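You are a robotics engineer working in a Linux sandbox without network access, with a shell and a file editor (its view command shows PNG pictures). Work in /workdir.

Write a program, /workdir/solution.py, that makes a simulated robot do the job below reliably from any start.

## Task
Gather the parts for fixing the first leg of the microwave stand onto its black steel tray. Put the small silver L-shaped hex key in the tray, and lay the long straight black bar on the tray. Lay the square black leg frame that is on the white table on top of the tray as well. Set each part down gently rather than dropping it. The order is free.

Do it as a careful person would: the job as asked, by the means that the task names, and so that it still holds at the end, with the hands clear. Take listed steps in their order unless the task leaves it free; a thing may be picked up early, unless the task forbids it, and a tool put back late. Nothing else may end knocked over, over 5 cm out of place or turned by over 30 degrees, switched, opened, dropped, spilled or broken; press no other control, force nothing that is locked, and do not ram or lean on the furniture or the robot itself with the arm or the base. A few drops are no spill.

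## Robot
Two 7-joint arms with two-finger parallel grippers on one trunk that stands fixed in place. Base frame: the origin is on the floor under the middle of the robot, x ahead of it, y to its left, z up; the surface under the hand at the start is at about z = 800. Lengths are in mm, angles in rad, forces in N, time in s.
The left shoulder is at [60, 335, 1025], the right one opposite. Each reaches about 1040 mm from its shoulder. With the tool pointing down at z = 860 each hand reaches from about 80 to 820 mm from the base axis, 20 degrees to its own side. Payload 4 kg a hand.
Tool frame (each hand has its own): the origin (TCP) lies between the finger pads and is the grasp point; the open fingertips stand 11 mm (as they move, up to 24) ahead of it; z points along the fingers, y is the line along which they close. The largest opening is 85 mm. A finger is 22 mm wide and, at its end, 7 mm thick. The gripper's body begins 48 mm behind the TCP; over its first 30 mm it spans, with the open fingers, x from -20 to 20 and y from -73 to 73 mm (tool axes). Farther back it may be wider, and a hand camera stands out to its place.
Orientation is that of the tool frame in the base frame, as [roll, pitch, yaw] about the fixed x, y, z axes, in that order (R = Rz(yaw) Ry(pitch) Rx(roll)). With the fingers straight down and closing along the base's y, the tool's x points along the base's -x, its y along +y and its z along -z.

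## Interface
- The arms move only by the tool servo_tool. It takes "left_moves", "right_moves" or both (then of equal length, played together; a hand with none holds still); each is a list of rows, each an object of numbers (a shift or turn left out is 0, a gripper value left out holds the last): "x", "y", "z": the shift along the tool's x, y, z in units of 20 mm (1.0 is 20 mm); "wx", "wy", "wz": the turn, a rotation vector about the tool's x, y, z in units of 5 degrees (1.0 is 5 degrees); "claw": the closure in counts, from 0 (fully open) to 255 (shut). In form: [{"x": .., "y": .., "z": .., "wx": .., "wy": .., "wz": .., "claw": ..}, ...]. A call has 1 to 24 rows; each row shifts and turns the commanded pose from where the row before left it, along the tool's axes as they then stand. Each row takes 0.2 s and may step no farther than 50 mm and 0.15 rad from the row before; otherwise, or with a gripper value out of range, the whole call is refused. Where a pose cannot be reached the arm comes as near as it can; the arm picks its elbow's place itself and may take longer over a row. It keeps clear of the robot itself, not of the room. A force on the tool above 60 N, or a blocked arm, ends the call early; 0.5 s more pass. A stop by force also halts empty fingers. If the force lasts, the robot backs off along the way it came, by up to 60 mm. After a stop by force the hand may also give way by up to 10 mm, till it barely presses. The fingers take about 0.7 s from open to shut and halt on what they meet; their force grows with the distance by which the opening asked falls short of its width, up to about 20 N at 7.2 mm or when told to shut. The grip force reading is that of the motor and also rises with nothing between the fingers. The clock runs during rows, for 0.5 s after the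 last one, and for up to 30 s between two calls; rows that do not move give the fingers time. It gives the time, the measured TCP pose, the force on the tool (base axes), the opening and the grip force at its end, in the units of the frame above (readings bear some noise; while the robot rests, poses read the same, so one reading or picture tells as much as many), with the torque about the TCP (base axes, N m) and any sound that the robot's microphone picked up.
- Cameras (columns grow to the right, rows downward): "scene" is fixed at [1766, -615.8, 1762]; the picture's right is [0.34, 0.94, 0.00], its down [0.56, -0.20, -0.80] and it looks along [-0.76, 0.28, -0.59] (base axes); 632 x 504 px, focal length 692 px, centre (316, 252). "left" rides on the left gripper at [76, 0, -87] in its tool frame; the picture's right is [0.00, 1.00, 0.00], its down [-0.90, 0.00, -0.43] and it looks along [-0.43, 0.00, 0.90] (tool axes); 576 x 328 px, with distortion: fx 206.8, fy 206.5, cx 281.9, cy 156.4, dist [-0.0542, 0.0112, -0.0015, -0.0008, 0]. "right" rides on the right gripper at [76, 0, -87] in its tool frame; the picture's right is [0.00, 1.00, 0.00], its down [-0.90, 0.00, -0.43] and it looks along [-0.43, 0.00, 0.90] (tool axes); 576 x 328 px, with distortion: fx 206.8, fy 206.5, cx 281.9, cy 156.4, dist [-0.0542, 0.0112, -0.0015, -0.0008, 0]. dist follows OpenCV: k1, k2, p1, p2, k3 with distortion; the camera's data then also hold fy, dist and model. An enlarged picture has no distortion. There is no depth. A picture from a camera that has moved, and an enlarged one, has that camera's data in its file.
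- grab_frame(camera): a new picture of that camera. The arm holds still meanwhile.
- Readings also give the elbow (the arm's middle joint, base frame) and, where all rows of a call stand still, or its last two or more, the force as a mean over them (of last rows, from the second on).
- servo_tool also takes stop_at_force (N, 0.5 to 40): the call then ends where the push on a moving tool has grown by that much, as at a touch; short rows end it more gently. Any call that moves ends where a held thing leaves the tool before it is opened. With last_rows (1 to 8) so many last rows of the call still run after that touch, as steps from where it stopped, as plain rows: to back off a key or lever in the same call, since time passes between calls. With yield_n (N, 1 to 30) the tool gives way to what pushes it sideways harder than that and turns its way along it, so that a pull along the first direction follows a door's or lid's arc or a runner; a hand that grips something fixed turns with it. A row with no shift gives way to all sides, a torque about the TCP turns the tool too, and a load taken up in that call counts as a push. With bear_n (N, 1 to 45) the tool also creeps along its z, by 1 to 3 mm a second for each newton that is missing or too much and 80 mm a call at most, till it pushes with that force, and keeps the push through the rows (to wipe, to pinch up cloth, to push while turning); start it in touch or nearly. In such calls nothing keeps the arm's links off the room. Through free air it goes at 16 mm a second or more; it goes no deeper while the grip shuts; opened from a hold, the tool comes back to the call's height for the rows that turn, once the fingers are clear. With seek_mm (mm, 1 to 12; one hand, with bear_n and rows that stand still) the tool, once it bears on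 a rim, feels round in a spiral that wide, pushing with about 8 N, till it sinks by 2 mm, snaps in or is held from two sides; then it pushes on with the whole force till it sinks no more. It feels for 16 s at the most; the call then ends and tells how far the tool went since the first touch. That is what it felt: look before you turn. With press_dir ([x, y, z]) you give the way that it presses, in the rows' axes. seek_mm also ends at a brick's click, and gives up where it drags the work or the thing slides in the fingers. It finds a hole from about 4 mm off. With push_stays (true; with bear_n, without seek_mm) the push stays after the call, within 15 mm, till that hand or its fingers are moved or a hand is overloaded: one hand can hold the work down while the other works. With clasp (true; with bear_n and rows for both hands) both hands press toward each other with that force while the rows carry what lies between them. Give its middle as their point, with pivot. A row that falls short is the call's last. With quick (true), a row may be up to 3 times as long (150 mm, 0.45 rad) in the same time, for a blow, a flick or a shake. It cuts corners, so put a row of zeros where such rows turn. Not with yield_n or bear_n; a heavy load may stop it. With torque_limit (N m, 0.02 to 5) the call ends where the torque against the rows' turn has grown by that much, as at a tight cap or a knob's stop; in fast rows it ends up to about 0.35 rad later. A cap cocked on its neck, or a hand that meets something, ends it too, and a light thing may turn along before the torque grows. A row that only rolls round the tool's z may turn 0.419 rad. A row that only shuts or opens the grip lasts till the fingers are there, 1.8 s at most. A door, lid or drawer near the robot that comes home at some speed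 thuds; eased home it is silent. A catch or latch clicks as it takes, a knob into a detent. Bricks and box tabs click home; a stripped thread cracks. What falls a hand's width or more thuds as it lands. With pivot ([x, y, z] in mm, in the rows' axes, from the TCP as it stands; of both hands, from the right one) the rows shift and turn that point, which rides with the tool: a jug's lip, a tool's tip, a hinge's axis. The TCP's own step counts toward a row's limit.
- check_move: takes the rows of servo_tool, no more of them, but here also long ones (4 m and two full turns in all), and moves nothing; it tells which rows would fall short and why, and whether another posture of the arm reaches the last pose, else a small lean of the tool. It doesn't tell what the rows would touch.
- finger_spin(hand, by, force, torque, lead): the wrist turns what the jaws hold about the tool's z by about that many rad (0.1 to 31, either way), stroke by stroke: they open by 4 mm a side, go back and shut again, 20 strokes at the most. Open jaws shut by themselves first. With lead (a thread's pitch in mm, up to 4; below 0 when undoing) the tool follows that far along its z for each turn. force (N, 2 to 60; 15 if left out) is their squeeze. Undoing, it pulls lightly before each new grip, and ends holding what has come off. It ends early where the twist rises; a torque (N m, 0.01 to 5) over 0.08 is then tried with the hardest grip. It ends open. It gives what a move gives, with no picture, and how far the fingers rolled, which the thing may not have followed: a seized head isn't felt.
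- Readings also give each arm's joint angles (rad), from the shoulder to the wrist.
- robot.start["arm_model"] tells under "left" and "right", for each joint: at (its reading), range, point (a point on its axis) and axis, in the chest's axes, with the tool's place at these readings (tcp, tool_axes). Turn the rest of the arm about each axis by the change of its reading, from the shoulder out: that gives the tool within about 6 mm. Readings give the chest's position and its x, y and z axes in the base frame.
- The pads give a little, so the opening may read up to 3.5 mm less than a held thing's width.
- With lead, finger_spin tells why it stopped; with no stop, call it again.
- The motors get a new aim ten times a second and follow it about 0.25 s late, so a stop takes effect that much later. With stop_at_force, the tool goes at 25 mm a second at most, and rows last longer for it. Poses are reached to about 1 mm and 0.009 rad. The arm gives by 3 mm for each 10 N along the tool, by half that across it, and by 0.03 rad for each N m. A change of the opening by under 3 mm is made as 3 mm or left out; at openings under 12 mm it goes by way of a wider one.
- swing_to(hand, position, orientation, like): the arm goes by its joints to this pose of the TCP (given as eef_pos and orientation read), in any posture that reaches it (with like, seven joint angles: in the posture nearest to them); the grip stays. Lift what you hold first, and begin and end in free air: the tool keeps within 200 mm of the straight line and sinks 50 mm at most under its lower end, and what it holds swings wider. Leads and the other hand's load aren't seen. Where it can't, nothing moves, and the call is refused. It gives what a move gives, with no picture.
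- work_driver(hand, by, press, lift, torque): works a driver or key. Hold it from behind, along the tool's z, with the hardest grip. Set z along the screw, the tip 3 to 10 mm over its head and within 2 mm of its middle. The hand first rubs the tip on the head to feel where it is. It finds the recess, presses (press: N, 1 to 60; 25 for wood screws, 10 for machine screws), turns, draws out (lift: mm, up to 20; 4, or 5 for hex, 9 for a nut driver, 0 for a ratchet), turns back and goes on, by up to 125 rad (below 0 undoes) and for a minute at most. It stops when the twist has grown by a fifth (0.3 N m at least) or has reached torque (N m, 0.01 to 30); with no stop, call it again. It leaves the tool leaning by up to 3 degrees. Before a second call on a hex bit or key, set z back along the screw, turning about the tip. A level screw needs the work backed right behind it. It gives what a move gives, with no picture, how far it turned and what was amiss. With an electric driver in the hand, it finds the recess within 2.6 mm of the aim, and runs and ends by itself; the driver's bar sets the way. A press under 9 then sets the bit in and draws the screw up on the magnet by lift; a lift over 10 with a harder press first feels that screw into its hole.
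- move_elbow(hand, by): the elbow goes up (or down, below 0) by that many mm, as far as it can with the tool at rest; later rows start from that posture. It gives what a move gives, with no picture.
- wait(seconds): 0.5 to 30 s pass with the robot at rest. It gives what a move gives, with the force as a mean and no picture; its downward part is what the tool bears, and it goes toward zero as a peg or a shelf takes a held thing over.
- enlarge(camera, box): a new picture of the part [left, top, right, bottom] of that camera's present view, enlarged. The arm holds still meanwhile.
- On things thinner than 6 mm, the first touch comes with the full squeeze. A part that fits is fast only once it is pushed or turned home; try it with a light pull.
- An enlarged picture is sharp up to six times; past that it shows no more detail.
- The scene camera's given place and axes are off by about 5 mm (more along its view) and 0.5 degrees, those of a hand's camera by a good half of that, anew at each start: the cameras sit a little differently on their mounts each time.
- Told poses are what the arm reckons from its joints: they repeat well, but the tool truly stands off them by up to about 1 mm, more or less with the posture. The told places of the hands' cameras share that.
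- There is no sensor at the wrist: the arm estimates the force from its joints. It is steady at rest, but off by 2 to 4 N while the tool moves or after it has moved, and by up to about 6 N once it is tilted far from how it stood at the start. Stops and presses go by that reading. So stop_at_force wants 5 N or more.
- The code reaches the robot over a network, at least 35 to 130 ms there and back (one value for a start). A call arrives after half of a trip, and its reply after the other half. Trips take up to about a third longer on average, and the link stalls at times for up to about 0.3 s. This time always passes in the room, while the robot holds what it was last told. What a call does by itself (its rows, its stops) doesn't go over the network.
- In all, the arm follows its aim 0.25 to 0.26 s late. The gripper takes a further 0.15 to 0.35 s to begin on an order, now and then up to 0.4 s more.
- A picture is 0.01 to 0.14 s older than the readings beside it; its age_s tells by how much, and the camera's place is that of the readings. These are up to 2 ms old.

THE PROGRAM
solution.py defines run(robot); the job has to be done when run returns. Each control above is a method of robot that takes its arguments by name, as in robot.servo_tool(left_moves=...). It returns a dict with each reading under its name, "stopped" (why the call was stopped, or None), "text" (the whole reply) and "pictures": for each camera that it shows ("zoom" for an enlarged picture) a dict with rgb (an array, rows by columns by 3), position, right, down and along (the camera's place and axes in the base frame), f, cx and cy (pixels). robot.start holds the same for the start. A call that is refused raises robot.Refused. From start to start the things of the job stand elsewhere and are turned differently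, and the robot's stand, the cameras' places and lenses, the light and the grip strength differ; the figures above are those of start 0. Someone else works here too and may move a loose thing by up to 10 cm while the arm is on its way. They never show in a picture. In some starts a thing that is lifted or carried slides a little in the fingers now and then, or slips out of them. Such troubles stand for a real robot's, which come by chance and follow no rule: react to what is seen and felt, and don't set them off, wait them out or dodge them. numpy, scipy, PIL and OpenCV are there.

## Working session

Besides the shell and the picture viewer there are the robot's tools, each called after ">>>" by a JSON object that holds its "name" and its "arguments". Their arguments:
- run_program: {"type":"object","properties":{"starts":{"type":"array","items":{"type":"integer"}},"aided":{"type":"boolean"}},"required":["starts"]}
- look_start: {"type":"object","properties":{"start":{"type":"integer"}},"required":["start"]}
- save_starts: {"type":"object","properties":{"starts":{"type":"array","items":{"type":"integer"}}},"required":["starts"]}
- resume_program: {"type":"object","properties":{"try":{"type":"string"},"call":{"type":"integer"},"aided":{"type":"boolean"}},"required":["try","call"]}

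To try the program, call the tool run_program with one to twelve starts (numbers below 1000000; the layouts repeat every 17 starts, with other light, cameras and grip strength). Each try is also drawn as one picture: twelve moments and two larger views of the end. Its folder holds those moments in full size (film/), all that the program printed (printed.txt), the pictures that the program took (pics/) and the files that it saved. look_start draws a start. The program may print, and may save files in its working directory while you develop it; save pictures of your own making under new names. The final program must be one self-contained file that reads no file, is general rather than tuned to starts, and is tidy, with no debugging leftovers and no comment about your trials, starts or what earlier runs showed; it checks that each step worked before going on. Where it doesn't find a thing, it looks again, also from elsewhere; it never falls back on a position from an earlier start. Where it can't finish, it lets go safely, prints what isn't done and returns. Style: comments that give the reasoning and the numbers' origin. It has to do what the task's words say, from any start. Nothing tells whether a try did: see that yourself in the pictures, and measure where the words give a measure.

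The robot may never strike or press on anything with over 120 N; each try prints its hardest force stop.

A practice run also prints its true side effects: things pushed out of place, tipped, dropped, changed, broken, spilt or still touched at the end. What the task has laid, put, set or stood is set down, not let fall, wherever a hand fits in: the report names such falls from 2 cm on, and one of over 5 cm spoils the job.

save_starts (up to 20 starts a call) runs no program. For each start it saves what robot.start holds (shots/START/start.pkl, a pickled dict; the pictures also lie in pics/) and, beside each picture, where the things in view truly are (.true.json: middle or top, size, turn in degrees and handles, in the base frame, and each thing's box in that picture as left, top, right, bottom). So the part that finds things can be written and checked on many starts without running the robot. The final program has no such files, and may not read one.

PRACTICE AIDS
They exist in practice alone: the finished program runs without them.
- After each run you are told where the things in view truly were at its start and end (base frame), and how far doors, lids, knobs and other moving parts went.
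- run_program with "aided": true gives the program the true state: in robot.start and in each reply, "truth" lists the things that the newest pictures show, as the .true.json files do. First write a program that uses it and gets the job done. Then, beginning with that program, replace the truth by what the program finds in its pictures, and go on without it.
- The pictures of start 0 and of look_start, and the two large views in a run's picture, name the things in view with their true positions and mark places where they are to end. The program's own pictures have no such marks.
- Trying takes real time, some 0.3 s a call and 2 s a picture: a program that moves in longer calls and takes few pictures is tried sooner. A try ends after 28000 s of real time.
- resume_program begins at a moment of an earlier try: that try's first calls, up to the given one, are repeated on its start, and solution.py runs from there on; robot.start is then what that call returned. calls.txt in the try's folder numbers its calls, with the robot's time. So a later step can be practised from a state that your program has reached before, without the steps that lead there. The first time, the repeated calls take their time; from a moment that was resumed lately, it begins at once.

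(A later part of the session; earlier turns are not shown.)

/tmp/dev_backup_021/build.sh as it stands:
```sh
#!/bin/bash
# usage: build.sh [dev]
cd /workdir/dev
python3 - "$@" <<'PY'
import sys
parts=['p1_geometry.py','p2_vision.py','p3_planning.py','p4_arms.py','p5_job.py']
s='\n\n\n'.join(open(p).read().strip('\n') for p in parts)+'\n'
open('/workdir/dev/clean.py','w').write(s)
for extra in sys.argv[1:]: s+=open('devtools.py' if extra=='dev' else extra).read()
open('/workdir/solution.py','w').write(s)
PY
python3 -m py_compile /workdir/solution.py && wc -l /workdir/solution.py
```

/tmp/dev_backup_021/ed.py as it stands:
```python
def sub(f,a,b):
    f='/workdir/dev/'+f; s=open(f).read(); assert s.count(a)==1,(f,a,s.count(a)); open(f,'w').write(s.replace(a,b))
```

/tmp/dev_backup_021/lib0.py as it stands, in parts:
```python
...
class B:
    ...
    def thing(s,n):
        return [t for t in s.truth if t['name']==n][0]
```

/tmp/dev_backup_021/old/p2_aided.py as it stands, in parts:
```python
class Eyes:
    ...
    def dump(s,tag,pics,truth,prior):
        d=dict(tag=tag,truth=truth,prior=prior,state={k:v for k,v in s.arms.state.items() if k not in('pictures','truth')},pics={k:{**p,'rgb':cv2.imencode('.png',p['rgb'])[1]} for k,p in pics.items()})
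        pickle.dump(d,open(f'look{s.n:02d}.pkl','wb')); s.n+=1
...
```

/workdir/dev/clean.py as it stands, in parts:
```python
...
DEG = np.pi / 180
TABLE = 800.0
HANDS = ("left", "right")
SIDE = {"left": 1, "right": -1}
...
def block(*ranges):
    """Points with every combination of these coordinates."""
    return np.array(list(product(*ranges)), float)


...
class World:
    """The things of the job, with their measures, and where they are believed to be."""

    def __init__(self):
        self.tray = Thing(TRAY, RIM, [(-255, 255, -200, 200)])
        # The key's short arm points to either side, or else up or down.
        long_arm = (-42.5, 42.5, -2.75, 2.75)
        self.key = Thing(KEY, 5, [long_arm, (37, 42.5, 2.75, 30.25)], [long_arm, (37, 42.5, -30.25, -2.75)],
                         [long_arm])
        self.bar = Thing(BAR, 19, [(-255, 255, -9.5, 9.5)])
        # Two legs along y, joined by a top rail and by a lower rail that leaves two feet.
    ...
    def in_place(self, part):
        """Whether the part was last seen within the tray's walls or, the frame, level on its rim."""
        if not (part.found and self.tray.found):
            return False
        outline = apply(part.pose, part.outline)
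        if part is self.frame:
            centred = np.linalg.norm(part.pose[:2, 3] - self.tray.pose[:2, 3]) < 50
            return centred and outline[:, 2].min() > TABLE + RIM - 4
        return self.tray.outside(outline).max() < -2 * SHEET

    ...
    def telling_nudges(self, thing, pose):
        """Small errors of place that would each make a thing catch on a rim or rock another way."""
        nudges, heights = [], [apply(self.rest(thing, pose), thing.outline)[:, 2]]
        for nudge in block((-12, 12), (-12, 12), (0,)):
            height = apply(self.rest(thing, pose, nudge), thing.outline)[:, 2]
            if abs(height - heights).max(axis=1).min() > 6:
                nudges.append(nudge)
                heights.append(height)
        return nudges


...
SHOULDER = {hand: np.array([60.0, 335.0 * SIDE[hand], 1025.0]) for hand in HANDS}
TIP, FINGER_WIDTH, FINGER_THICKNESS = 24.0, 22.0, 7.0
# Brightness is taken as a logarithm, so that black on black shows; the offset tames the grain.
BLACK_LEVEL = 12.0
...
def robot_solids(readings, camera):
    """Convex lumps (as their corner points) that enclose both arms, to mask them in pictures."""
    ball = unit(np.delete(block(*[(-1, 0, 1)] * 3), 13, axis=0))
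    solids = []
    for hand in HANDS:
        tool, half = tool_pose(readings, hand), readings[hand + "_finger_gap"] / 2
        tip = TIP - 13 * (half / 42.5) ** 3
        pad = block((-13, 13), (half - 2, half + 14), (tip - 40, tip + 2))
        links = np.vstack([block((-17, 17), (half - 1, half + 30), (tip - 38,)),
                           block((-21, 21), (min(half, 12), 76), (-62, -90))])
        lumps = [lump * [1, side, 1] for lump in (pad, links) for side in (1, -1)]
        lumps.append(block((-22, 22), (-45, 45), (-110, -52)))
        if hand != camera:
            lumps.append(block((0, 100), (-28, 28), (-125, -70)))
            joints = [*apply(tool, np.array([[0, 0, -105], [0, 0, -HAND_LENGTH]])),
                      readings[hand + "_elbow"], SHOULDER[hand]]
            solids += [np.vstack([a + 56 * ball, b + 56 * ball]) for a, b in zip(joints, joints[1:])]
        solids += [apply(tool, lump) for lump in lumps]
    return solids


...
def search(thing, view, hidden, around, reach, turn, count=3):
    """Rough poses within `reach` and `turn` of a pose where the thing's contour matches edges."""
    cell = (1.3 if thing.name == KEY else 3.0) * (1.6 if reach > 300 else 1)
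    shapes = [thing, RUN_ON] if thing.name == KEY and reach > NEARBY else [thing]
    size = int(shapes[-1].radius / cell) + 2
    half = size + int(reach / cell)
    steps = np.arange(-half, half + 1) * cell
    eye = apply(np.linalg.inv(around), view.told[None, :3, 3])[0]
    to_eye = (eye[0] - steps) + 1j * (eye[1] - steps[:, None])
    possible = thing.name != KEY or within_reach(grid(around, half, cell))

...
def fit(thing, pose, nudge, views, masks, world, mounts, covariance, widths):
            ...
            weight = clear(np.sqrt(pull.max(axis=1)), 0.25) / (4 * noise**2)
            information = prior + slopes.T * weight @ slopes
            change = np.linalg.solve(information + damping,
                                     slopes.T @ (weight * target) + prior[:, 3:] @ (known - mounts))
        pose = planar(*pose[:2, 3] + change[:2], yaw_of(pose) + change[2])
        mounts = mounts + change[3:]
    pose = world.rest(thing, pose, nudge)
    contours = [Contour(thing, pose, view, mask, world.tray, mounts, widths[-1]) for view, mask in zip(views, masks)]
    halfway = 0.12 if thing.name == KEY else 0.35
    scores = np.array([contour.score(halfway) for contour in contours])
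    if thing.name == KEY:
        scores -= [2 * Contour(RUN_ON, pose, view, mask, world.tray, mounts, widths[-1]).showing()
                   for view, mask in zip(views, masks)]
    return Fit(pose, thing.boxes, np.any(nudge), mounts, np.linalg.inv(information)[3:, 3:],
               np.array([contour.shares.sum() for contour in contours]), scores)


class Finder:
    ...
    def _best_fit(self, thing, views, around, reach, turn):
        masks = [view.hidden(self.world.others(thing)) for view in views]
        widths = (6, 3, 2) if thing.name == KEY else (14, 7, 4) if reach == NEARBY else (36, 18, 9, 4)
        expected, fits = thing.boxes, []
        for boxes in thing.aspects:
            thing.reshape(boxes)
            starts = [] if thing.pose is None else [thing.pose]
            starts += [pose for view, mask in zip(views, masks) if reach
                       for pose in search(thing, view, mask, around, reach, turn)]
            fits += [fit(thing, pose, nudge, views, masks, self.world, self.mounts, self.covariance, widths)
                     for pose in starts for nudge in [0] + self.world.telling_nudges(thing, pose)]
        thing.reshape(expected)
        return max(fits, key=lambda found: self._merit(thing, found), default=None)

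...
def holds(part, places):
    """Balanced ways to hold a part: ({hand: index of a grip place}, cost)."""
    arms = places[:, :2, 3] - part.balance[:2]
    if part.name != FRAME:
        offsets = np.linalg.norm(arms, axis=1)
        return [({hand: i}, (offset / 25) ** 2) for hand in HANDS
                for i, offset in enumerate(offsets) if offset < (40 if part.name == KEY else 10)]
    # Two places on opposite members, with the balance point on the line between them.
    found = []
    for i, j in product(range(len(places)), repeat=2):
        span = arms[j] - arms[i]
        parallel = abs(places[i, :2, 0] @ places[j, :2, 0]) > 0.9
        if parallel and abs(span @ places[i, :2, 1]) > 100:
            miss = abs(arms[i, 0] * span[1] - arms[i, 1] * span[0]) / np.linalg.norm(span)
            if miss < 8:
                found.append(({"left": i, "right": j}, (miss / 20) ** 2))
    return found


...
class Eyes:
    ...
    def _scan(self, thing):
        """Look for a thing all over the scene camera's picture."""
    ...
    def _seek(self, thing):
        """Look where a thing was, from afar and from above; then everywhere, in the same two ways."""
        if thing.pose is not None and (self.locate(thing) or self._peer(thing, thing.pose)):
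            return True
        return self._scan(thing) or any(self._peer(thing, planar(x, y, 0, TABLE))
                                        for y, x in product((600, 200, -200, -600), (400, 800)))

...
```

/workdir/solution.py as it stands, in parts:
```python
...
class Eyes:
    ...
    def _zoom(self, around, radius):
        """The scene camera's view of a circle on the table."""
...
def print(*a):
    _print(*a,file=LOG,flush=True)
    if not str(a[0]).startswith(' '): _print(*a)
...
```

View /workdir/pics/b.png

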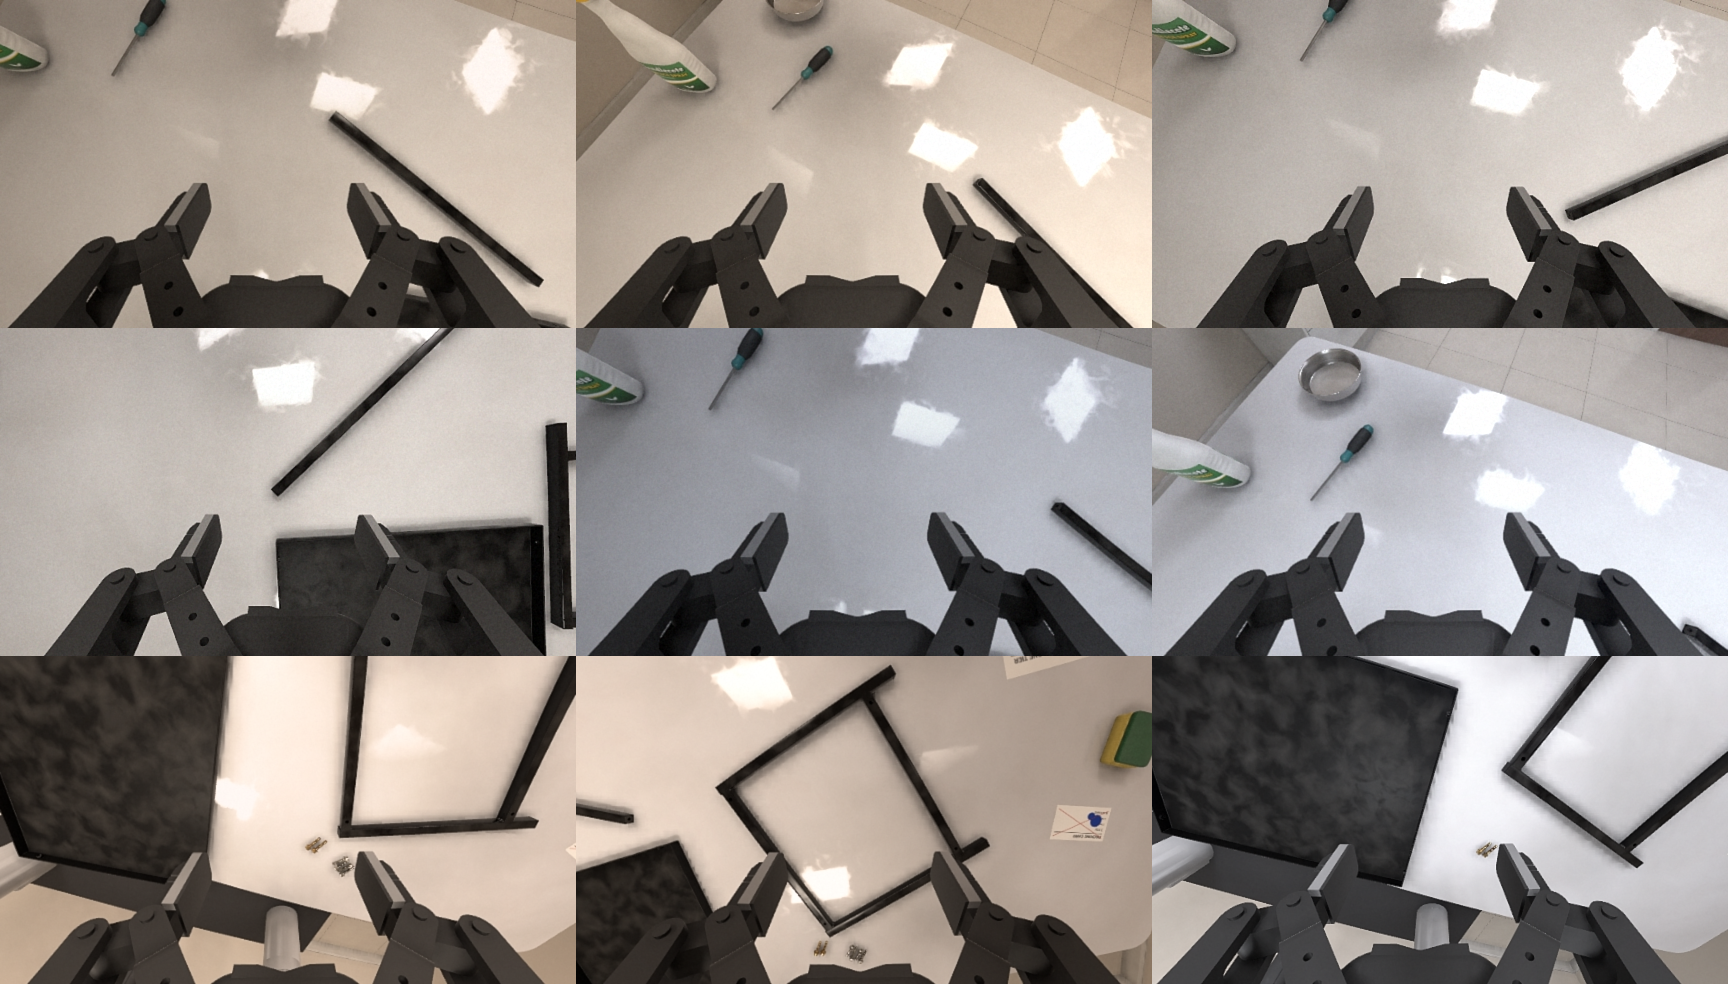

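```bash
cd /workdir/dev && ./build.sh && cp clean.py /tmp/before.py && python3 - <<'PY'
from ed import sub
sub('p1_geometry.py','''TABLE = 800.0
''','''TABLE = 800.0   # height of the table top
''')
sub('p1_geometry.py','''    """The things of the job, with their measures, and where they are believed to be."""
''','''    """The things of the job and where they are believed to be.

    The measures are the kit's: a 510 x 400 tray, a 5 mm key with arms of 85 and 33, and a
    510 bar and a 400 x 400 frame of 19 mm square tube.
    """
''')
sub('p1_geometry.py','''            centred = np.linalg.norm(''','''            # The tray is 110 mm longer than the frame, which leaves about 50 mm to either end.
            centred = np.linalg.norm(''')
sub('p1_geometry.py','''        for nudge in block((-12, 12), (-12, 12), (0,)):
''','''        # 12 mm is about what the scene camera alone is off by; 6 mm of height shows in it.
        for nudge in block((-12, 12), (-12, 12), (0,)):
''')
sub('p2_vision.py','''TIP, FINGER_WIDTH, FINGER_THICKNESS = 24.0, 22.0, 7.0
''','''# The gripper's data; TIP is how far nearly shut fingers stand ahead of the TCP.
TIP, FINGER_WIDTH, FINGER_THICKNESS = 24.0, 22.0, 7.0
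''')
sub('p2_vision.py','''        tip = TIP - 13 * (half / 42.5) ** 3
''','''        # The fingers swing on links: fully open, at 85 mm, their tips stand 13 mm farther back.
        tip = TIP - 13 * (half / 42.5) ** 3
''')
sub('p2_vision.py','''    cell = (1.3 if thing.name''','''    # Four to six cells across the thing's thickness; a search of the whole table is coarser.
    cell = (1.3 if thing.name''')
sub('p2_vision.py','''        widths = (6, 3, 2)''','''        # Edges are sought in ever narrower bands, beginning with how far off a rough pose can be.
        widths = (6, 3, 2)''')
sub('p2_vision.py','''    halfway = 0.12 if thing.name''','''    # Silver on white makes about a third of the step in brightness that black does.
    halfway = 0.12 if thing.name''')
sub('p3_planning.py','''        offsets = np.linalg.norm(arms, axis=1)
''','''        # The key weighs next to nothing, but the bar tips if held off its middle.
        offsets = np.linalg.norm(arms, axis=1)
''')
sub('p5_job.py','''        return self._scan(thing) or any(''','''        # Places 400 mm apart overlap well, and together they span the arms' reach.
        return self._scan(thing) or any(''')
PY
./build.sh && python3 - <<'PY'
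import ast
def norm(p):
    t=ast.parse(open(p).read())
    for n in ast.walk(t):
        if isinstance(n,(ast.Module,ast.ClassDef,ast.FunctionDef)) and ast.get_docstring(n): n.body=n.body[1:]
    return ast.dump(t)
print('same code:',norm('/tmp/before.py')==norm('/workdir/solution.py'))
import re
src=open('/workdir/solution.py').read(); t=ast.parse(src)
names=set()
for n in ast.walk(t):
    if isinstance(n,(ast.FunctionDef,ast.ClassDef)): names.add(n.name)
    if isinstance(n,ast.Name) and isinstance(n.ctx,ast.Store): names.add(n.id)
    if isinstance(n,ast.Attribute) and isinstance(n.ctx,ast.Store): names.add(n.attr)
    if isinstance(n,ast.alias): names.add(n.asname or n.name)
print('used once:',[n for n in names if len(re.findall(r'\b'+n+r'\b',src))<2])
print('longest line',max(map(len,src.split('\n'))))
PY
grep -n -i "open(\|pickle\|truth\|trial\|debug\|start [0-9]\|earlier run\|sleep" /workdir/solution.py; md5sum /workdir/solution.py; cp /workdir/solution.py /tmp/final_candidate.py
```

```text
1230 /workdir/solution.py
1243 /workdir/solution.py
same code: True
used once: ['run']
longest line 117
b75b7d6e1a03ef0d5e611fcd74dd32ca  /workdir/solution.py
```

>>> {"name": "run_program", "arguments": {"starts": [5100,5101,5102,5103,5104,5105,5106,5107,5108]}}

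```text
start 5100: the program ran to its end; ended at 286 s after 129 calls; force stops 0; side effects: none; picture: runs/024_start5100/film.png
truly, at the start (base frame, mm): hex key middle [534.0, 479.0, 802.0], turned -80.0 degrees; steel tray middle [387.0, 72.0, 811.0], turned 95.0 degrees; brace bar middle [802.0, -25.0, 809.0], turned 70.0 degrees; leg frame middle [679.0, -521.0, 809.0], turned -11.0 degrees; screw middle [365.0, -331.0, 805.0], turned -116.0 degrees; screw middle [363.0, -347.0, 805.0], turned -116.0 degrees; screw middle [345.0, -404.0, 805.0], turned 56.0 degrees
truly, at the end (base frame, mm): hex key middle [286.0, 66.0, 804.0], turned -85.0 degrees; steel tray middle [387.0, 72.0, 811.0], turned 95.0 degrees; brace bar middle [384.0, 73.0, 811.0], turned 130.0 degrees; leg frame middle [385.0, 72.0, 831.0], turned -7.0 degrees; screw middle [325.0, -432.0, 805.0], turned -123.0 degrees; screw middle [331.0, -423.0, 805.0], turned 59.0 degrees; screw middle [337.0, -412.0, 805.0], turned -121.0 degrees; screw middle [345.0, -404.0, 805.0], turned 56.0 degrees; screw middle [363.0, -347.0, 805.0], turned -116.0 degrees; screw middle [365.0, -331.0, 805.0], turned -116.0 degrees
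The hex key lies on the tray.
The bar lies on the tray.
The leg frame lies on the tray.

start 5101: the program ran to its end; ended at 329 s after 164 calls; force stops 0; side effects: none; picture: runs/024_start5101/film.png
truly, at the start (base frame, mm): hex key middle [603.0, 490.0, 802.0], turned 64.0 degrees; steel tray middle [411.0, 65.0, 811.0], turned -169.0 degrees; brace bar middle [892.0, 1.0, 809.0], turned 125.0 degrees; leg frame middle [703.0, -543.0, 809.0], turned 93.0 degrees; screw middle [365.0, -331.0, 805.0], turned -116.0 degrees; screw middle [363.0, -347.0, 805.0], turned -116.0 degrees; screw middle [345.0, -404.0, 805.0], turned 56.0 degrees; screw middle [337.0, -413.0, 805.0], turned -121.0 degrees; screw middle [331.0, -423.0, 805.0], turned 59.0 degrees; screw middle [325.0, -433.0, 805.0], turned -123.0 degrees
truly, at the end (base frame, mm): hex key middle [374.0, 177.0, 804.0], turned 71.0 degrees; steel tray middle [411.0, 65.0, 811.0], turned -169.0 degrees; brace bar middle [408.0, 64.0, 811.0], turned 156.0 degrees; leg frame middle [424.0, 45.0, 831.0], turned 38.0 degrees; screw middle [325.0, -433.0, 805.0], turned -123.0 degrees; screw middle [331.0, -423.0, 805.0], turned 59.0 degrees; screw middle [337.0, -413.0, 805.0], turned -121.0 degrees; screw middle [345.0, -404.0, 805.0], turned 56.0 degrees; screw middle [363.0, -347.0, 805.0], turned -116.0 degrees; screw middle [365.0, -331.0, 805.0], turned -116.0 degrees
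The hex key lies on the tray.
The bar lies on the tray.
The leg frame lies on the tray.

start 5102: the program ran to its end; ended at 327 s after 163 calls; force stops 0; side effects: none; picture: runs/024_start5102/film.png
truly, at the start (base frame, mm): hex key middle [336.0, 591.0, 802.0], turned -80.0 degrees; steel tray middle [392.0, 131.0, 811.0], turned -172.0 degrees; brace bar middle [819.0, 293.0, 809.0], turned 70.0 degrees; leg frame middle [664.0, -421.0, 809.0], turned 24.0 degrees; screw middle [365.0, -281.0, 805.0], turned -116.0 degrees; screw middle [363.0, -297.0, 805.0], turned -116.0 degrees; screw middle [345.0, -354.0, 805.0], turned 56.0 degrees; screw middle [337.0, -363.0, 805.0], turned -121.0 degrees; screw middle [331.0, -373.0, 805.0], turned 59.0 degrees; screw middle [325.0, -383.0, 805.0], turned -123.0 degrees
truly, at the end (base frame, mm): hex key middle [392.0, 242.0, 804.0], turned -98.0 degrees; steel tray middle [392.0, 131.0, 811.0], turned -172.0 degrees; brace bar middle [391.0, 131.0, 811.0], turned 43.0 degrees; leg frame middle [381.0, 109.0, 831.0], turned -19.0 degrees; screw middle [325.0, -383.0, 805.0], turned -123.0 degrees; screw middle [331.0, -373.0, 805.0], turned 59.0 degrees; screw middle [337.0, -363.0, 805.0], turned -121.0 degrees; screw middle [345.0, -354.0, 805.0], turned 56.0 degrees; screw middle [363.0, -297.0, 805.0], turned -116.0 degrees; screw middle [365.0, -281.0, 805.0], turned -116.0 degrees
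The hex key lies on the tray.
The bar lies on the tray.
The leg frame lies on the tray.

start 5103: the program ran to its end; ended at 334 s after 161 calls; force stops 0; side effects: none; picture: runs/024_start5103/film.png
truly, at the start (base frame, mm): hex key middle [389.0, 574.0, 802.0], turned 56.0 degrees; steel tray middle [421.0, 290.0, 811.0], turned -180.0 degrees; brace bar middle [934.0, 73.0, 809.0], turned 129.0 degrees; leg frame middle [606.0, -450.0, 809.0], turned -180.0 degrees; screw middle [365.0, -281.0, 805.0], turned -116.0 degrees; screw middle [363.0, -297.0, 805.0], turned -116.0 degrees; screw middle [345.0, -354.0, 805.0], turned 56.0 degrees; screw middle [337.0, -362.0, 805.0], turned -121.0 degrees; screw middle [331.0, -373.0, 805.0], turned 59.0 degrees; screw middle [325.0, -382.0, 805.0], turned -123.0 degrees
truly, at the end (base frame, mm): hex key middle [404.0, 185.0, 804.0], turned 60.0 degrees; steel tray middle [421.0, 290.0, 811.0], turned -180.0 degrees; brace bar middle [417.0, 291.0, 811.0], turned 146.0 degrees; leg frame middle [430.0, 316.0, 831.0], turned 153.0 degrees; screw middle [325.0, -382.0, 805.0], turned -123.0 degrees; screw middle [331.0, -373.0, 805.0], turned 59.0 degrees; screw middle [337.0, -362.0, 805.0], turned -121.0 degrees; screw middle [345.0, -354.0, 805.0], turned 56.0 degrees; screw middle [363.0, -297.0, 805.0], turned -116.0 degrees; screw middle [365.0, -281.0, 805.0], turned -116.0 degrees
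The hex key lies on the tray.
The bar lies on the tray.
The leg frame lies on the tray.

start 5104: the program ran to its end; ended at 291 s after 129 calls; force stops 0; side effects: none; picture: runs/024_start5104/film.png
truly, at the start (base frame, mm): hex key middle [259.0, 454.0, 802.0], turned -53.0 degrees; steel tray middle [394.0, 115.0, 811.0], turned 90.0 degrees; brace bar middle [768.0, 296.0, 809.0], turned 69.0 degrees; leg frame middle [799.0, -439.0, 809.0], turned 159.0 degrees
truly, at the end (base frame, mm): hex key middle [514.0, 120.0, 804.0], turned -60.0 degrees; steel tray middle [394.0, 115.0, 811.0], turned 90.0 degrees; brace bar middle [390.0, 112.0, 811.0], turned 56.0 degrees; leg frame middle [393.0, 115.0, 831.0], turned 168.0 degrees; screw middle [275.0, -383.0, 805.0], turned -123.0 degrees; screw middle [281.0, -373.0, 805.0], turned 59.0 degrees; screw middle [287.0, -363.0, 805.0], turned -121.0 degrees; screw middle [295.0, -354.0, 805.0], turned 56.0 degrees; screw middle [313.0, -297.0, 805.0], turned -116.0 degrees; screw middle [315.0, -281.0, 805.0], turned -116.0 degrees
The hex key lies on the tray.
The bar lies on the tray.
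The leg frame lies on the tray.

start 5105: the program ran to its end; ended at 346 s after 160 calls; force stops 0; side effects: none; picture: runs/024_start5105/film.png
truly, at the start (base frame, mm): hex key middle [706.0, 379.0, 802.0], turned 160.0 degrees; steel tray middle [494.0, 65.0, 811.0], turned 90.0 degrees; brace bar middle [943.0, 24.0, 809.0], turned -140.0 degrees; leg frame middle [880.0, -428.0, 809.0], turned -91.0 degrees; screw middle [415.0, -331.0, 805.0], turned -116.0 degrees; screw middle [413.0, -347.0, 805.0], turned -116.0 degrees; screw middle [395.0, -404.0, 805.0], turned 56.0 degrees; screw middle [387.0, -413.0, 805.0], turned -121.0 degrees; screw middle [381.0, -423.0, 805.0], turned 59.0 degrees; screw middle [375.0, -433.0, 805.0], turned -123.0 degrees
truly, at the end (base frame, mm): hex key middle [600.0, 54.0, 804.0], turned -180.0 degrees; steel tray middle [494.0, 65.0, 811.0], turned 90.0 degrees; brace bar middle [492.0, 66.0, 811.0], turned -125.0 degrees; leg frame middle [466.0, 81.0, 831.0], turned -117.0 degrees; screw middle [375.0, -433.0, 805.0], turned -123.0 degrees; screw middle [381.0, -423.0, 805.0], turned 59.0 degrees; screw middle [387.0, -413.0, 805.0], turned -121.0 degrees; screw middle [395.0, -404.0, 805.0], turned 56.0 degrees; screw middle [413.0, -347.0, 805.0], turned -116.0 degrees; screw middle [415.0, -331.0, 805.0], turned -116.0 degrees
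The hex key lies on the tray.
The bar lies on the tray.
The leg frame lies on the tray.

start 5106: the program ran to its end; ended at 309 s after 146 calls; force stops 0; side effects: none; picture: runs/024_start5106/film.png
truly, at the start (base frame, mm): hex key middle [497.0, 534.0, 802.0], turned 26.0 degrees; steel tray middle [374.0, 104.0, 811.0], turned 3.0 degrees; brace bar middle [712.0, 116.0, 809.0], turned -87.0 degrees; leg frame middle [717.0, -491.0, 809.0], turned 15.0 degrees; screw middle [315.0, -331.0, 805.0], turned -116.0 degrees; screw middle [313.0, -347.0, 805.0], turned -116.0 degrees; screw middle [295.0, -404.0, 805.0], turned 56.0 degrees; screw middle [287.0, -412.0, 805.0], turned -121.0 degrees; screw middle [281.0, -423.0, 805.0], turned 59.0 degrees; screw middle [275.0, -432.0, 805.0], turned -123.0 degrees
truly, at the end (base frame, mm): hex key middle [361.0, 224.0, 804.0], turned 18.0 degrees; steel tray middle [374.0, 104.0, 811.0], turned 3.0 degrees; brace bar middle [375.0, 102.0, 811.0], turned -141.0 degrees; leg frame middle [361.0, 82.0, 831.0], turned -24.0 degrees; screw middle [275.0, -432.0, 805.0], turned -123.0 degrees; screw middle [281.0, -423.0, 805.0], turned 59.0 degrees; screw middle [287.0, -412.0, 805.0], turned -121.0 degrees; screw middle [295.0, -404.0, 805.0], turned 56.0 degrees; screw middle [313.0, -347.0, 805.0], turned -116.0 degrees; screw middle [315.0, -331.0, 805.0], turned -116.0 degrees
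The hex key lies on the tray.
The bar lies on the tray.
The leg frame lies on the tray.

start 5107: the program ran to its end; ended at 304 s after 133 calls; force stops 0; side effects: none; picture: runs/024_start5107/film.png
truly, at the start (base frame, mm): hex key middle [551.0, 520.0, 802.0], turned -28.0 degrees; steel tray middle [425.0, 52.0, 811.0], turned -96.0 degrees; brace bar middle [711.0, 191.0, 809.0], turned -96.0 degrees; leg frame middle [635.0, -667.0, 809.0], turned -89.0 degrees; screw middle [365.0, -331.0, 805.0], turned -116.0 degrees; screw middle [363.0, -347.0, 805.0], turned -116.0 degrees; screw middle [345.0, -404.0, 805.0], turned 56.0 degrees; screw middle [337.0, -413.0, 805.0], turned -121.0 degrees; screw middle [331.0, -423.0, 805.0], turned 59.0 degrees; screw middle [325.0, -433.0, 805.0], turned -123.0 degrees
truly, at the end (base frame, mm): hex key middle [323.0, 80.0, 804.0], turned -22.0 degrees; steel tray middle [425.0, 52.0, 811.0], turned -96.0 degrees; brace bar middle [426.0, 52.0, 811.0], turned -61.0 degrees; leg frame middle [401.0, 71.0, 831.0], turned -124.0 degrees; screw middle [325.0, -433.0, 805.0], turned -123.0 degrees; screw middle [331.0, -423.0, 805.0], turned 59.0 degrees; screw middle [337.0, -413.0, 805.0], turned -121.0 degrees; screw middle [345.0, -404.0, 805.0], turned 56.0 degrees; screw middle [363.0, -347.0, 805.0], turned -116.0 degrees; screw middle [365.0, -331.0, 805.0], turned -116.0 degrees
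The hex key lies on the tray.
The bar lies on the tray.
The leg frame lies on the tray.

start 5108: the program ran to its end; ended at 288 s after 128 calls; force stops 0; side effects: none; picture: runs/024_start5108/film.png
truly, at the start (base frame, mm): hex key middle [400.0, 405.0, 802.0], turned 125.0 degrees; steel tray middle [360.0, -3.0, 811.0], turned -12.0 degrees; brace bar middle [861.0, 13.0, 809.0], turned -56.0 degrees; leg frame middle [608.0, -533.0, 809.0], turned 4.0 degrees; screw middle [315.0, -381.0, 805.0], turned -116.0 degrees; screw middle [313.0, -397.0, 805.0], turned -116.0 degrees
truly, at the end (base frame, mm): hex key middle [321.0, -119.0, 804.0], turned 122.0 degrees; steel tray middle [360.0, -3.0, 811.0], turned -12.0 degrees; brace bar middle [357.0, -5.0, 811.0], turned -157.0 degrees; leg frame middle [364.0, -28.0, 831.0], turned 15.0 degrees; screw middle [275.0, -482.0, 805.0], turned -123.0 degrees; screw middle [281.0, -473.0, 805.0], turned 59.0 degrees; screw middle [287.0, -462.0, 805.0], turned -121.0 degrees; screw middle [295.0, -454.0, 805.0], turned 56.0 degrees; screw middle [313.0, -397.0, 805.0], turned -116.0 degrees; screw middle [315.0, -381.0, 805.0], turned -116.0 degrees
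The hex key slipped out of the fingers.
The hex key lies on the tray.
The bar lies on the tray.
The leg frame lies on the tray.
```

>>> {"name": "run_program", "arguments": {"starts": [5109,5110,5111,5112,5113,5114,5115,5116]}}

```text
start 5109: the program ran to its end; ended at 270 s after 133 calls; force stops 0; side effects: none; picture: runs/025_start5109/film.png
truly, at the start (base frame, mm): hex key middle [387.0, 384.0, 802.0], turned -21.0 degrees; steel tray middle [494.0, 65.0, 811.0], turned 90.0 degrees; brace bar middle [947.0, 128.0, 809.0], turned 131.0 degrees; leg frame middle [690.0, -426.0, 809.0], turned 90.0 degrees; screw middle [415.0, -331.0, 805.0], turned -116.0 degrees; screw middle [413.0, -347.0, 805.0], turned -116.0 degrees; screw middle [395.0, -404.0, 805.0], turned 56.0 degrees; screw middle [387.0, -413.0, 805.0], turned -121.0 degrees; screw middle [381.0, -423.0, 805.0], turned 59.0 degrees; screw middle [375.0, -433.0, 805.0], turned -123.0 degrees
truly, at the end (base frame, mm): hex key middle [390.0, 75.0, 804.0], turned -30.0 degrees; steel tray middle [494.0, 65.0, 811.0], turned 90.0 degrees; brace bar middle [492.0, 63.0, 811.0], turned 125.0 degrees; leg frame middle [493.0, 61.0, 831.0], turned 32.0 degrees; screw middle [375.0, -433.0, 805.0], turned -123.0 degrees; screw middle [381.0, -423.0, 805.0], turned 59.0 degrees; screw middle [387.0, -413.0, 805.0], turned -121.0 degrees; screw middle [395.0, -404.0, 805.0], turned 56.0 degrees; screw middle [413.0, -347.0, 805.0], turned -116.0 degrees; screw middle [415.0, -331.0, 805.0], turned -116.0 degrees
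The hex key lies on the tray.
The bar lies on the tray.
The leg frame lies on the tray.

start 5110: the program ran to its end; ended at 278 s after 130 calls; force stops 0; side effects: none; picture: runs/025_start5110/film.png
truly, at the start (base frame, mm): hex key middle [406.0, 450.0, 802.0], turned 120.0 degrees; steel tray middle [394.0, 15.0, 811.0], turned 90.0 degrees; brace bar middle [699.0, 209.0, 809.0], turned -99.0 degrees; leg frame middle [658.0, -596.0, 809.0], turned -179.0 degrees; screw middle [315.0, -381.0, 805.0], turned -116.0 degrees; screw middle [313.0, -397.0, 805.0], turned -116.0 degrees; screw middle [295.0, -454.0, 805.0], turned 56.0 degrees; screw middle [287.0, -462.0, 805.0], turned -121.0 degrees; screw middle [281.0, -473.0, 805.0], turned 59.0 degrees; screw middle [275.0, -482.0, 805.0], turned -123.0 degrees
truly, at the end (base frame, mm): hex key middle [273.0, 5.0, 804.0], turned 120.0 degrees; steel tray middle [394.0, 15.0, 811.0], turned 90.0 degrees; brace bar middle [395.0, 13.0, 811.0], turned -124.0 degrees; leg frame middle [390.0, 15.0, 831.0], turned -167.0 degrees; screw middle [275.0, -482.0, 805.0], turned -123.0 degrees; screw middle [281.0, -473.0, 805.0], turned 59.0 degrees; screw middle [287.0, -462.0, 805.0], turned -121.0 degrees; screw middle [295.0, -454.0, 805.0], turned 56.0 degrees; screw middle [313.0, -397.0, 805.0], turned -116.0 degrees; screw middle [315.0, -381.0, 805.0], turned -116.0 degrees
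The hex key lies on the tray.
The bar lies on the tray.
The leg frame lies on the tray.

start 5111: the program ran to its end; ended at 293 s after 129 calls; force stops 0; side effects: none; picture: runs/025_start5111/film.png
truly, at the start (base frame, mm): hex key middle [684.0, 411.0, 802.0], turned -116.0 degrees; steel tray middle [430.0, -66.0, 811.0], turned -92.0 degrees; brace bar middle [783.0, -74.0, 809.0], turned -95.0 degrees; leg frame middle [688.0, -576.0, 809.0], turned 172.0 degrees; screw middle [365.0, -381.0, 805.0], turned -116.0 degrees; screw middle [363.0, -397.0, 805.0], turned -116.0 degrees; screw middle [345.0, -454.0, 805.0], turned 56.0 degrees; screw middle [337.0, -462.0, 805.0], turned -121.0 degrees; screw middle [331.0, -473.0, 805.0], turned 59.0 degrees; screw middle [325.0, -482.0, 805.0], turned -123.0 degrees
truly, at the end (base frame, mm): hex key middle [549.0, -78.0, 804.0], turned -137.0 degrees; steel tray middle [430.0, -66.0, 811.0], turned -92.0 degrees; brace bar middle [425.0, -64.0, 811.0], turned -57.0 degrees; leg frame middle [428.0, -61.0, 831.0], turned -170.0 degrees; screw middle [325.0, -482.0, 805.0], turned -123.0 degrees; screw middle [331.0, -473.0, 805.0], turned 59.0 degrees; screw middle [337.0, -462.0, 805.0], turned -121.0 degrees; screw middle [345.0, -454.0, 805.0], turned 56.0 degrees; screw middle [363.0, -397.0, 805.0], turned -116.0 degrees; screw middle [365.0, -381.0, 805.0], turned -116.0 degrees
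The hex key lies on the tray.
The bar lies on the tray.
The leg frame lies on the tray.

start 5112: the program ran to its end; ended at 333 s after 160 calls; force stops 0; side effects: none; picture: runs/025_start5112/film.png
truly, at the start (base frame, mm): hex key middle [474.0, 347.0, 802.0], turned 6.0 degrees; steel tray middle [444.0, 15.0, 811.0], turned 90.0 degrees; brace bar middle [931.0, 127.0, 809.0], turned -159.0 degrees; leg frame middle [695.0, -517.0, 809.0], turned -75.0 degrees; screw middle [365.0, -381.0, 805.0], turned -116.0 degrees; screw middle [363.0, -397.0, 805.0], turned -116.0 degrees; screw middle [345.0, -454.0, 805.0], turned 56.0 degrees; screw middle [337.0, -462.0, 805.0], turned -121.0 degrees; screw middle [331.0, -473.0, 805.0], turned 59.0 degrees
truly, at the end (base frame, mm): hex key middle [329.0, 27.0, 804.0], turned 1.0 degrees; steel tray middle [444.0, 15.0, 811.0], turned 90.0 degrees; brace bar middle [442.0, 13.0, 811.0], turned -124.0 degrees; leg frame middle [418.0, 6.0, 831.0], turned -63.0 degrees; screw middle [325.0, -482.0, 805.0], turned -123.0 degrees; screw middle [331.0, -473.0, 805.0], turned 59.0 degrees; screw middle [337.0, -462.0, 805.0], turned -121.0 degrees; screw middle [345.0, -454.0, 805.0], turned 56.0 degrees; screw middle [363.0, -397.0, 805.0], turned -116.0 degrees; screw middle [365.0, -381.0, 805.0], turned -116.0 degrees
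The hex key lies on the tray.
The bar lies on the tray.
The leg frame lies on the tray.

start 5113: the program ran to its end; ended at 269 s after 131 calls; force stops 0; side effects: none; picture: runs/025_start5113/film.png
truly, at the start (base frame, mm): hex key middle [606.0, 464.0, 802.0], turned 119.0 degrees; steel tray middle [394.0, 115.0, 811.0], turned 90.0 degrees; brace bar middle [736.0, 119.0, 809.0], turned 73.0 degrees; leg frame middle [734.0, -416.0, 809.0], turned 2.0 degrees; screw middle [315.0, -281.0, 805.0], turned -116.0 degrees; screw middle [313.0, -297.0, 805.0], turned -116.0 degrees; screw middle [295.0, -354.0, 805.0], turned 56.0 degrees; screw middle [287.0, -362.0, 805.0], turned -121.0 degrees; screw middle [281.0, -373.0, 805.0], turned 59.0 degrees; screw middle [275.0, -382.0, 805.0], turned -123.0 degrees
truly, at the end (base frame, mm): hex key middle [486.0, 113.0, 804.0], turned 120.0 degrees; steel tray middle [394.0, 115.0, 811.0], turned 90.0 degrees; brace bar middle [393.0, 115.0, 811.0], turned 125.0 degrees; leg frame middle [391.0, 117.0, 831.0], turned -11.0 degrees; screw middle [275.0, -382.0, 805.0], turned -123.0 degrees; screw middle [281.0, -373.0, 805.0], turned 59.0 degrees; screw middle [287.0, -362.0, 805.0], turned -121.0 degrees; screw middle [295.0, -354.0, 805.0], turned 56.0 degrees; screw middle [313.0, -297.0, 805.0], turned -116.0 degrees; screw middle [315.0, -281.0, 805.0], turned -116.0 degrees
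The hex key lies on the tray.
The bar lies on the tray.
The leg frame lies on the tray.

start 5114: the program ran to its end; ended at 325 s after 160 calls; force stops 0; side effects: none; picture: runs/025_start5114/film.png
truly, at the start (base frame, mm): hex key middle [293.0, 348.0, 802.0], turned -93.0 degrees; steel tray middle [444.0, -35.0, 811.0], turned 90.0 degrees; brace bar middle [801.0, 173.0, 809.0], turned -84.0 degrees; leg frame middle [710.0, -532.0, 809.0], turned 9.0 degrees; screw middle [365.0, -431.0, 805.0], turned -116.0 degrees; screw middle [363.0, -447.0, 805.0], turned -116.0 degrees; screw middle [345.0, -504.0, 805.0], turned 56.0 degrees; screw middle [337.0, -512.0, 805.0], turned -121.0 degrees; screw middle [331.0, -523.0, 805.0], turned 59.0 degrees; screw middle [325.0, -532.0, 805.0], turned -123.0 degrees
truly, at the end (base frame, mm): hex key middle [560.0, -31.0, 804.0], turned -90.0 degrees; steel tray middle [444.0, -35.0, 811.0], turned 90.0 degrees; brace bar middle [443.0, -33.0, 811.0], turned -55.0 degrees; leg frame middle [440.0, -32.0, 831.0], turned 13.0 degrees; screw middle [325.0, -532.0, 805.0], turned -123.0 degrees; screw middle [331.0, -523.0, 805.0], turned 59.0 degrees; screw middle [337.0, -512.0, 805.0], turned -121.0 degrees; screw middle [345.0, -504.0, 805.0], turned 56.0 degrees; screw middle [363.0, -447.0, 805.0], turned -116.0 degrees; screw middle [365.0, -431.0, 805.0], turned -116.0 degrees
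The hex key lies on the tray.
The bar lies on the tray.
The leg frame lies on the tray.

start 5115: the program ran to its end; ended at 321 s after 162 calls; force stops 0; side effects: none; picture: runs/025_start5115/film.png
truly, at the start (base frame, mm): hex key middle [534.0, 463.0, 802.0], turned 67.0 degrees; steel tray middle [394.0, 15.0, 811.0], turned 90.0 degrees; brace bar middle [911.0, 6.0, 809.0], turned 139.0 degrees; leg frame middle [703.0, -543.0, 809.0], turned -165.0 degrees; screw middle [315.0, -381.0, 805.0], turned -116.0 degrees; screw middle [313.0, -397.0, 805.0], turned -116.0 degrees
truly, at the end (base frame, mm): hex key middle [487.0, 23.0, 804.0], turned 61.0 degrees; steel tray middle [394.0, 15.0, 811.0], turned 90.0 degrees; brace bar middle [390.0, 12.0, 811.0], turned 126.0 degrees; leg frame middle [391.0, 15.0, 831.0], turned 169.0 degrees; screw middle [275.0, -482.0, 805.0], turned -123.0 degrees; screw middle [281.0, -473.0, 805.0], turned 59.0 degrees; screw middle [287.0, -462.0, 805.0], turned -121.0 degrees; screw middle [295.0, -454.0, 805.0], turned 56.0 degrees; screw middle [313.0, -397.0, 805.0], turned -116.0 degrees; screw middle [315.0, -381.0, 805.0], turned -116.0 degrees
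The hex key lies on the tray.
The bar lies on the tray.
The leg frame lies on the tray.

start 5116: the program ran to its end; ended at 326 s after 161 calls; force stops 0; side effects: none; picture: runs/025_start5116/film.png
truly, at the start (base frame, mm): hex key middle [632.0, 406.0, 802.0], turned -87.0 degrees; steel tray middle [467.0, 81.0, 811.0], turned 87.0 degrees; brace bar middle [913.0, 231.0, 809.0], turned -54.0 degrees; leg frame middle [839.0, -503.0, 809.0], turned 90.0 degrees; screw middle [415.0, -331.0, 805.0], turned -116.0 degrees; screw middle [413.0, -347.0, 805.0], turned -116.0 degrees; screw middle [395.0, -404.0, 805.0], turned 56.0 degrees; screw middle [387.0, -412.0, 805.0], turned -121.0 degrees; screw middle [381.0, -422.0, 805.0], turned 59.0 degrees; screw middle [375.0, -432.0, 805.0], turned -123.0 degrees
truly, at the end (base frame, mm): hex key middle [586.0, 71.0, 804.0], turned -93.0 degrees; steel tray middle [467.0, 81.0, 811.0], turned 87.0 degrees; brace bar middle [463.0, 78.0, 811.0], turned -58.0 degrees; leg frame middle [484.0, 66.0, 831.0], turned 59.0 degrees; screw middle [375.0, -432.0, 805.0], turned -123.0 degrees; screw middle [381.0, -422.0, 805.0], turned 59.0 degrees; screw middle [387.0, -412.0, 805.0], turned -121.0 degrees; screw middle [395.0, -404.0, 805.0], turned 56.0 degrees; screw middle [413.0, -347.0, 805.0], turned -116.0 degrees; screw middle [415.0, -331.0, 805.0], turned -116.0 degrees
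The hex key lies on the tray.
The bar lies on the tray.
The leg frame lies on the tray.
```

```bash
cd /workdir/runs && head -40 024_start5108/calls.txt | cut -c1-200; ls 024_start5108 024_start5108/film; ls 024_start5108/pics | grep png | head -24 | tr '\n' ' '
python3 - <<'PY'
import cv2,numpy as np,glob,json
# true end poses as reported: key, tray, bar, frame (x, y, z, deg)
E={5100:[(286,66,804,-85),(387,72,811,95),(384,73,811,130),(385,72,831,-7)],
5101:[(374,177,804,71),(411,65,811,-169),(408,64,811,156),(424,45,831,38)],
5102:[(392,242,804,-98),(392,131,811,-172),(391,131,811,43),(381,109,831,-19)],
5103:[(404,185,804,60),(421,290,811,-180),(417,291,811,146),(430,316,831,153)],
5104:[(514,120,804,-60),(394,115,811,90),(390,112,811,56),(393,115,831,168)],
5105:[(600,54,804,-180),(494,65,811,90),(492,66,811,-125),(466,81,831,-117)],
5106:[(361,224,804,18),(374,104,811,3),(375,102,811,-141),(361,82,831,-24)],
5107:[(323,80,804,-22),(425,52,811,-96),(426,52,811,-61),(401,71,831,-124)],
5108:[(321,-119,804,122),(360,-3,811,-12),(357,-5,811,-157),(364,-28,831,15)],
5109:[(390,75,804,-30),(494,65,811,90),(492,63,811,125),(493,61,831,32)],
5110:[(273,5,804,120),(394,15,811,90),(395,13,811,-124),(390,15,831,-167)],
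5111:[(549,-78,804,-137),(430,-66,811,-92),(425,-64,811,-57),(428,-61,831,-170)],
5112:[(329,27,804,1),(444,15,811,90),(442,13,811,-124),(418,6,831,-63)],
5113:[(486,113,804,120),(394,115,811,90),(393,115,811,125),(391,117,831,-11)],
5114:[(560,-31,804,-90),(444,-35,811,90),(443,-33,811,-55),(440,-32,831,13)],
5115:[(487,23,804,61),(394,15,811,90),(390,12,811,126),(391,15,831,169)],
5116:[(586,71,804,-93),(467,81,811,87),(463,78,811,-58),(484,66,831,59)]}
def R(d): a=np.radians(d); return np.array([[np.cos(a),-np.sin(a)],[np.sin(a),np.cos(a)]])
def room(p,t,hx,hy):
    c=np.array([[x,y] for x in(-hx,hx) for y in(-hy,hy)])@R(p[3]).T+p[:2]
    l=(c-t[:2])@R(t[3]); return (np.array([253,198])-abs(l)).min()
print()
ims=[]
for s,(k,t,b,f) in E.items():
    print(s,'key to wall %.0f'%room(k,t,43,31),'bar to wall %.0f'%room(b,t,255,9.5),'frame off middle %.0f'%np.hypot(f[0]-t[0],f[1]-t[1]))
    d=glob.glob(f'02[45]_start{s}')[0]; z=sorted(glob.glob(d+'/pics/*_zoom.png'))[-4]
    im=cv2.imread(z); im=(255*(im/255.)**0.55).astype(np.uint8); im=cv2.resize(im,(440,290)); cv2.putText(im,str(s),(5,20),0,0.7,(0,0,255),2); ims.append(im)
ims+=[ims[0]*0]*3
cv2.imwrite('/workdir/pics/b.png',np.vstack([np.hstack(ims[i:i+4]) for i in range(0,20,4)]))
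PY
md5sum /workdir/solution.py
```

```text
1 20.2 s swing_to
2 27.6 s swing_to
3 27.7 s enlarge
4 28.5 s enlarge
5 29.4 s enlarge
6 30.0 s grab_frame
7 36.5 s enlarge
8 40.2 s grab_frame
9 40.9 s check_move
10 43.1 s servo_tool
11 46.9 s servo_tool
12 46.9 s enlarge
13 47.0 s grab_frame
14 56.3 s servo_tool
15 58.5 s servo_tool
16 58.5 s enlarge
17 58.6 s grab_frame
18 69.4 s servo_tool
19 71.6 s servo_tool
20 74.2 s servo_tool
21 79.6 s servo_tool
22 84.6 s servo_tool
23 84.6 s enlarge
24 84.8 s grab_frame
25 90.8 s servo_tool
26 92.2 s servo_tool
27 94.2 s servo_tool
28 95.7 s servo_tool
29 96.9 s servo_tool
30 96.9 s enlarge
31 97.0 s grab_frame
32 108.9 s swing_to
33 109.0 s enlarge
34 109.8 s enlarge
35 110.5 s enlarge
36 111.1 s enlarge
37 114.6 s grab_frame
38 114.8 s check_move
39 116.5 s servo_tool
40 121.9 s servo_tool
024_start5108:
calls.txt
film
film.png
pics
printed.txt
solution.py

024_start5108/film:
00_0s.png
01_30s.png
02_47s.png
03_69s.png
04_91s.png
05_115s.png
06_142s.png
07_171s.png
08_199s.png
09_225s.png
10_264s.png
11_288s.png
000_left.png 000_right.png 000_scene.png 005_zoom.png 006_zoom.png 007_zoom.png 008_scene.png 009_zoom.png 011_scene.png 016_zoom.png 017_left.png 021_zoom.png 022_left.png 030_zoom.png 032_left.png 040_zoom.png 041_left.png 044_zoom.png 045_zoom.png 046_zoom.png 047_zoom.png 048_scene.png 053_zoom.png 054_left.png 
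5100 key to wall 66 bar to wall 37 frame off middle 2
5101 key to wall 28 bar to wall 36 frame off middle 24
5102 key to wall 38 bar to wall 38 frame off middle 25
5103 key to wall 40 bar to wall 32 frame off middle 28
5104 key to wall 30 bar to wall 33 frame off middle 1
5105 key to wall 49 bar to wall 38 frame off middle 32
5106 key to wall 36 bar to wall 38 frame off middle 26
5107 key to wall 44 bar to wall 39 frame off middle 31
5108 key to wall 24 bar to wall 36 frame off middle 25
5109 key to wall 41 bar to wall 37 frame off middle 4
5110 key to wall 29 bar to wall 34 frame off middle 4
5111 key to wall 26 bar to wall 37 frame off middle 5
5112 key to wall 39 bar to wall 34 frame off middle 28
5113 key to wall 58 bar to wall 39 frame off middle 4
5114 key to wall 51 bar to wall 37 frame off middle 5
5115 key to wall 57 bar to wall 36 frame off middle 3
5116 key to wall 48 bar to wall 35 frame off middle 23
b75b7d6e1a03ef0d5e611fcd74dd32ca  /workdir/solution.py
```

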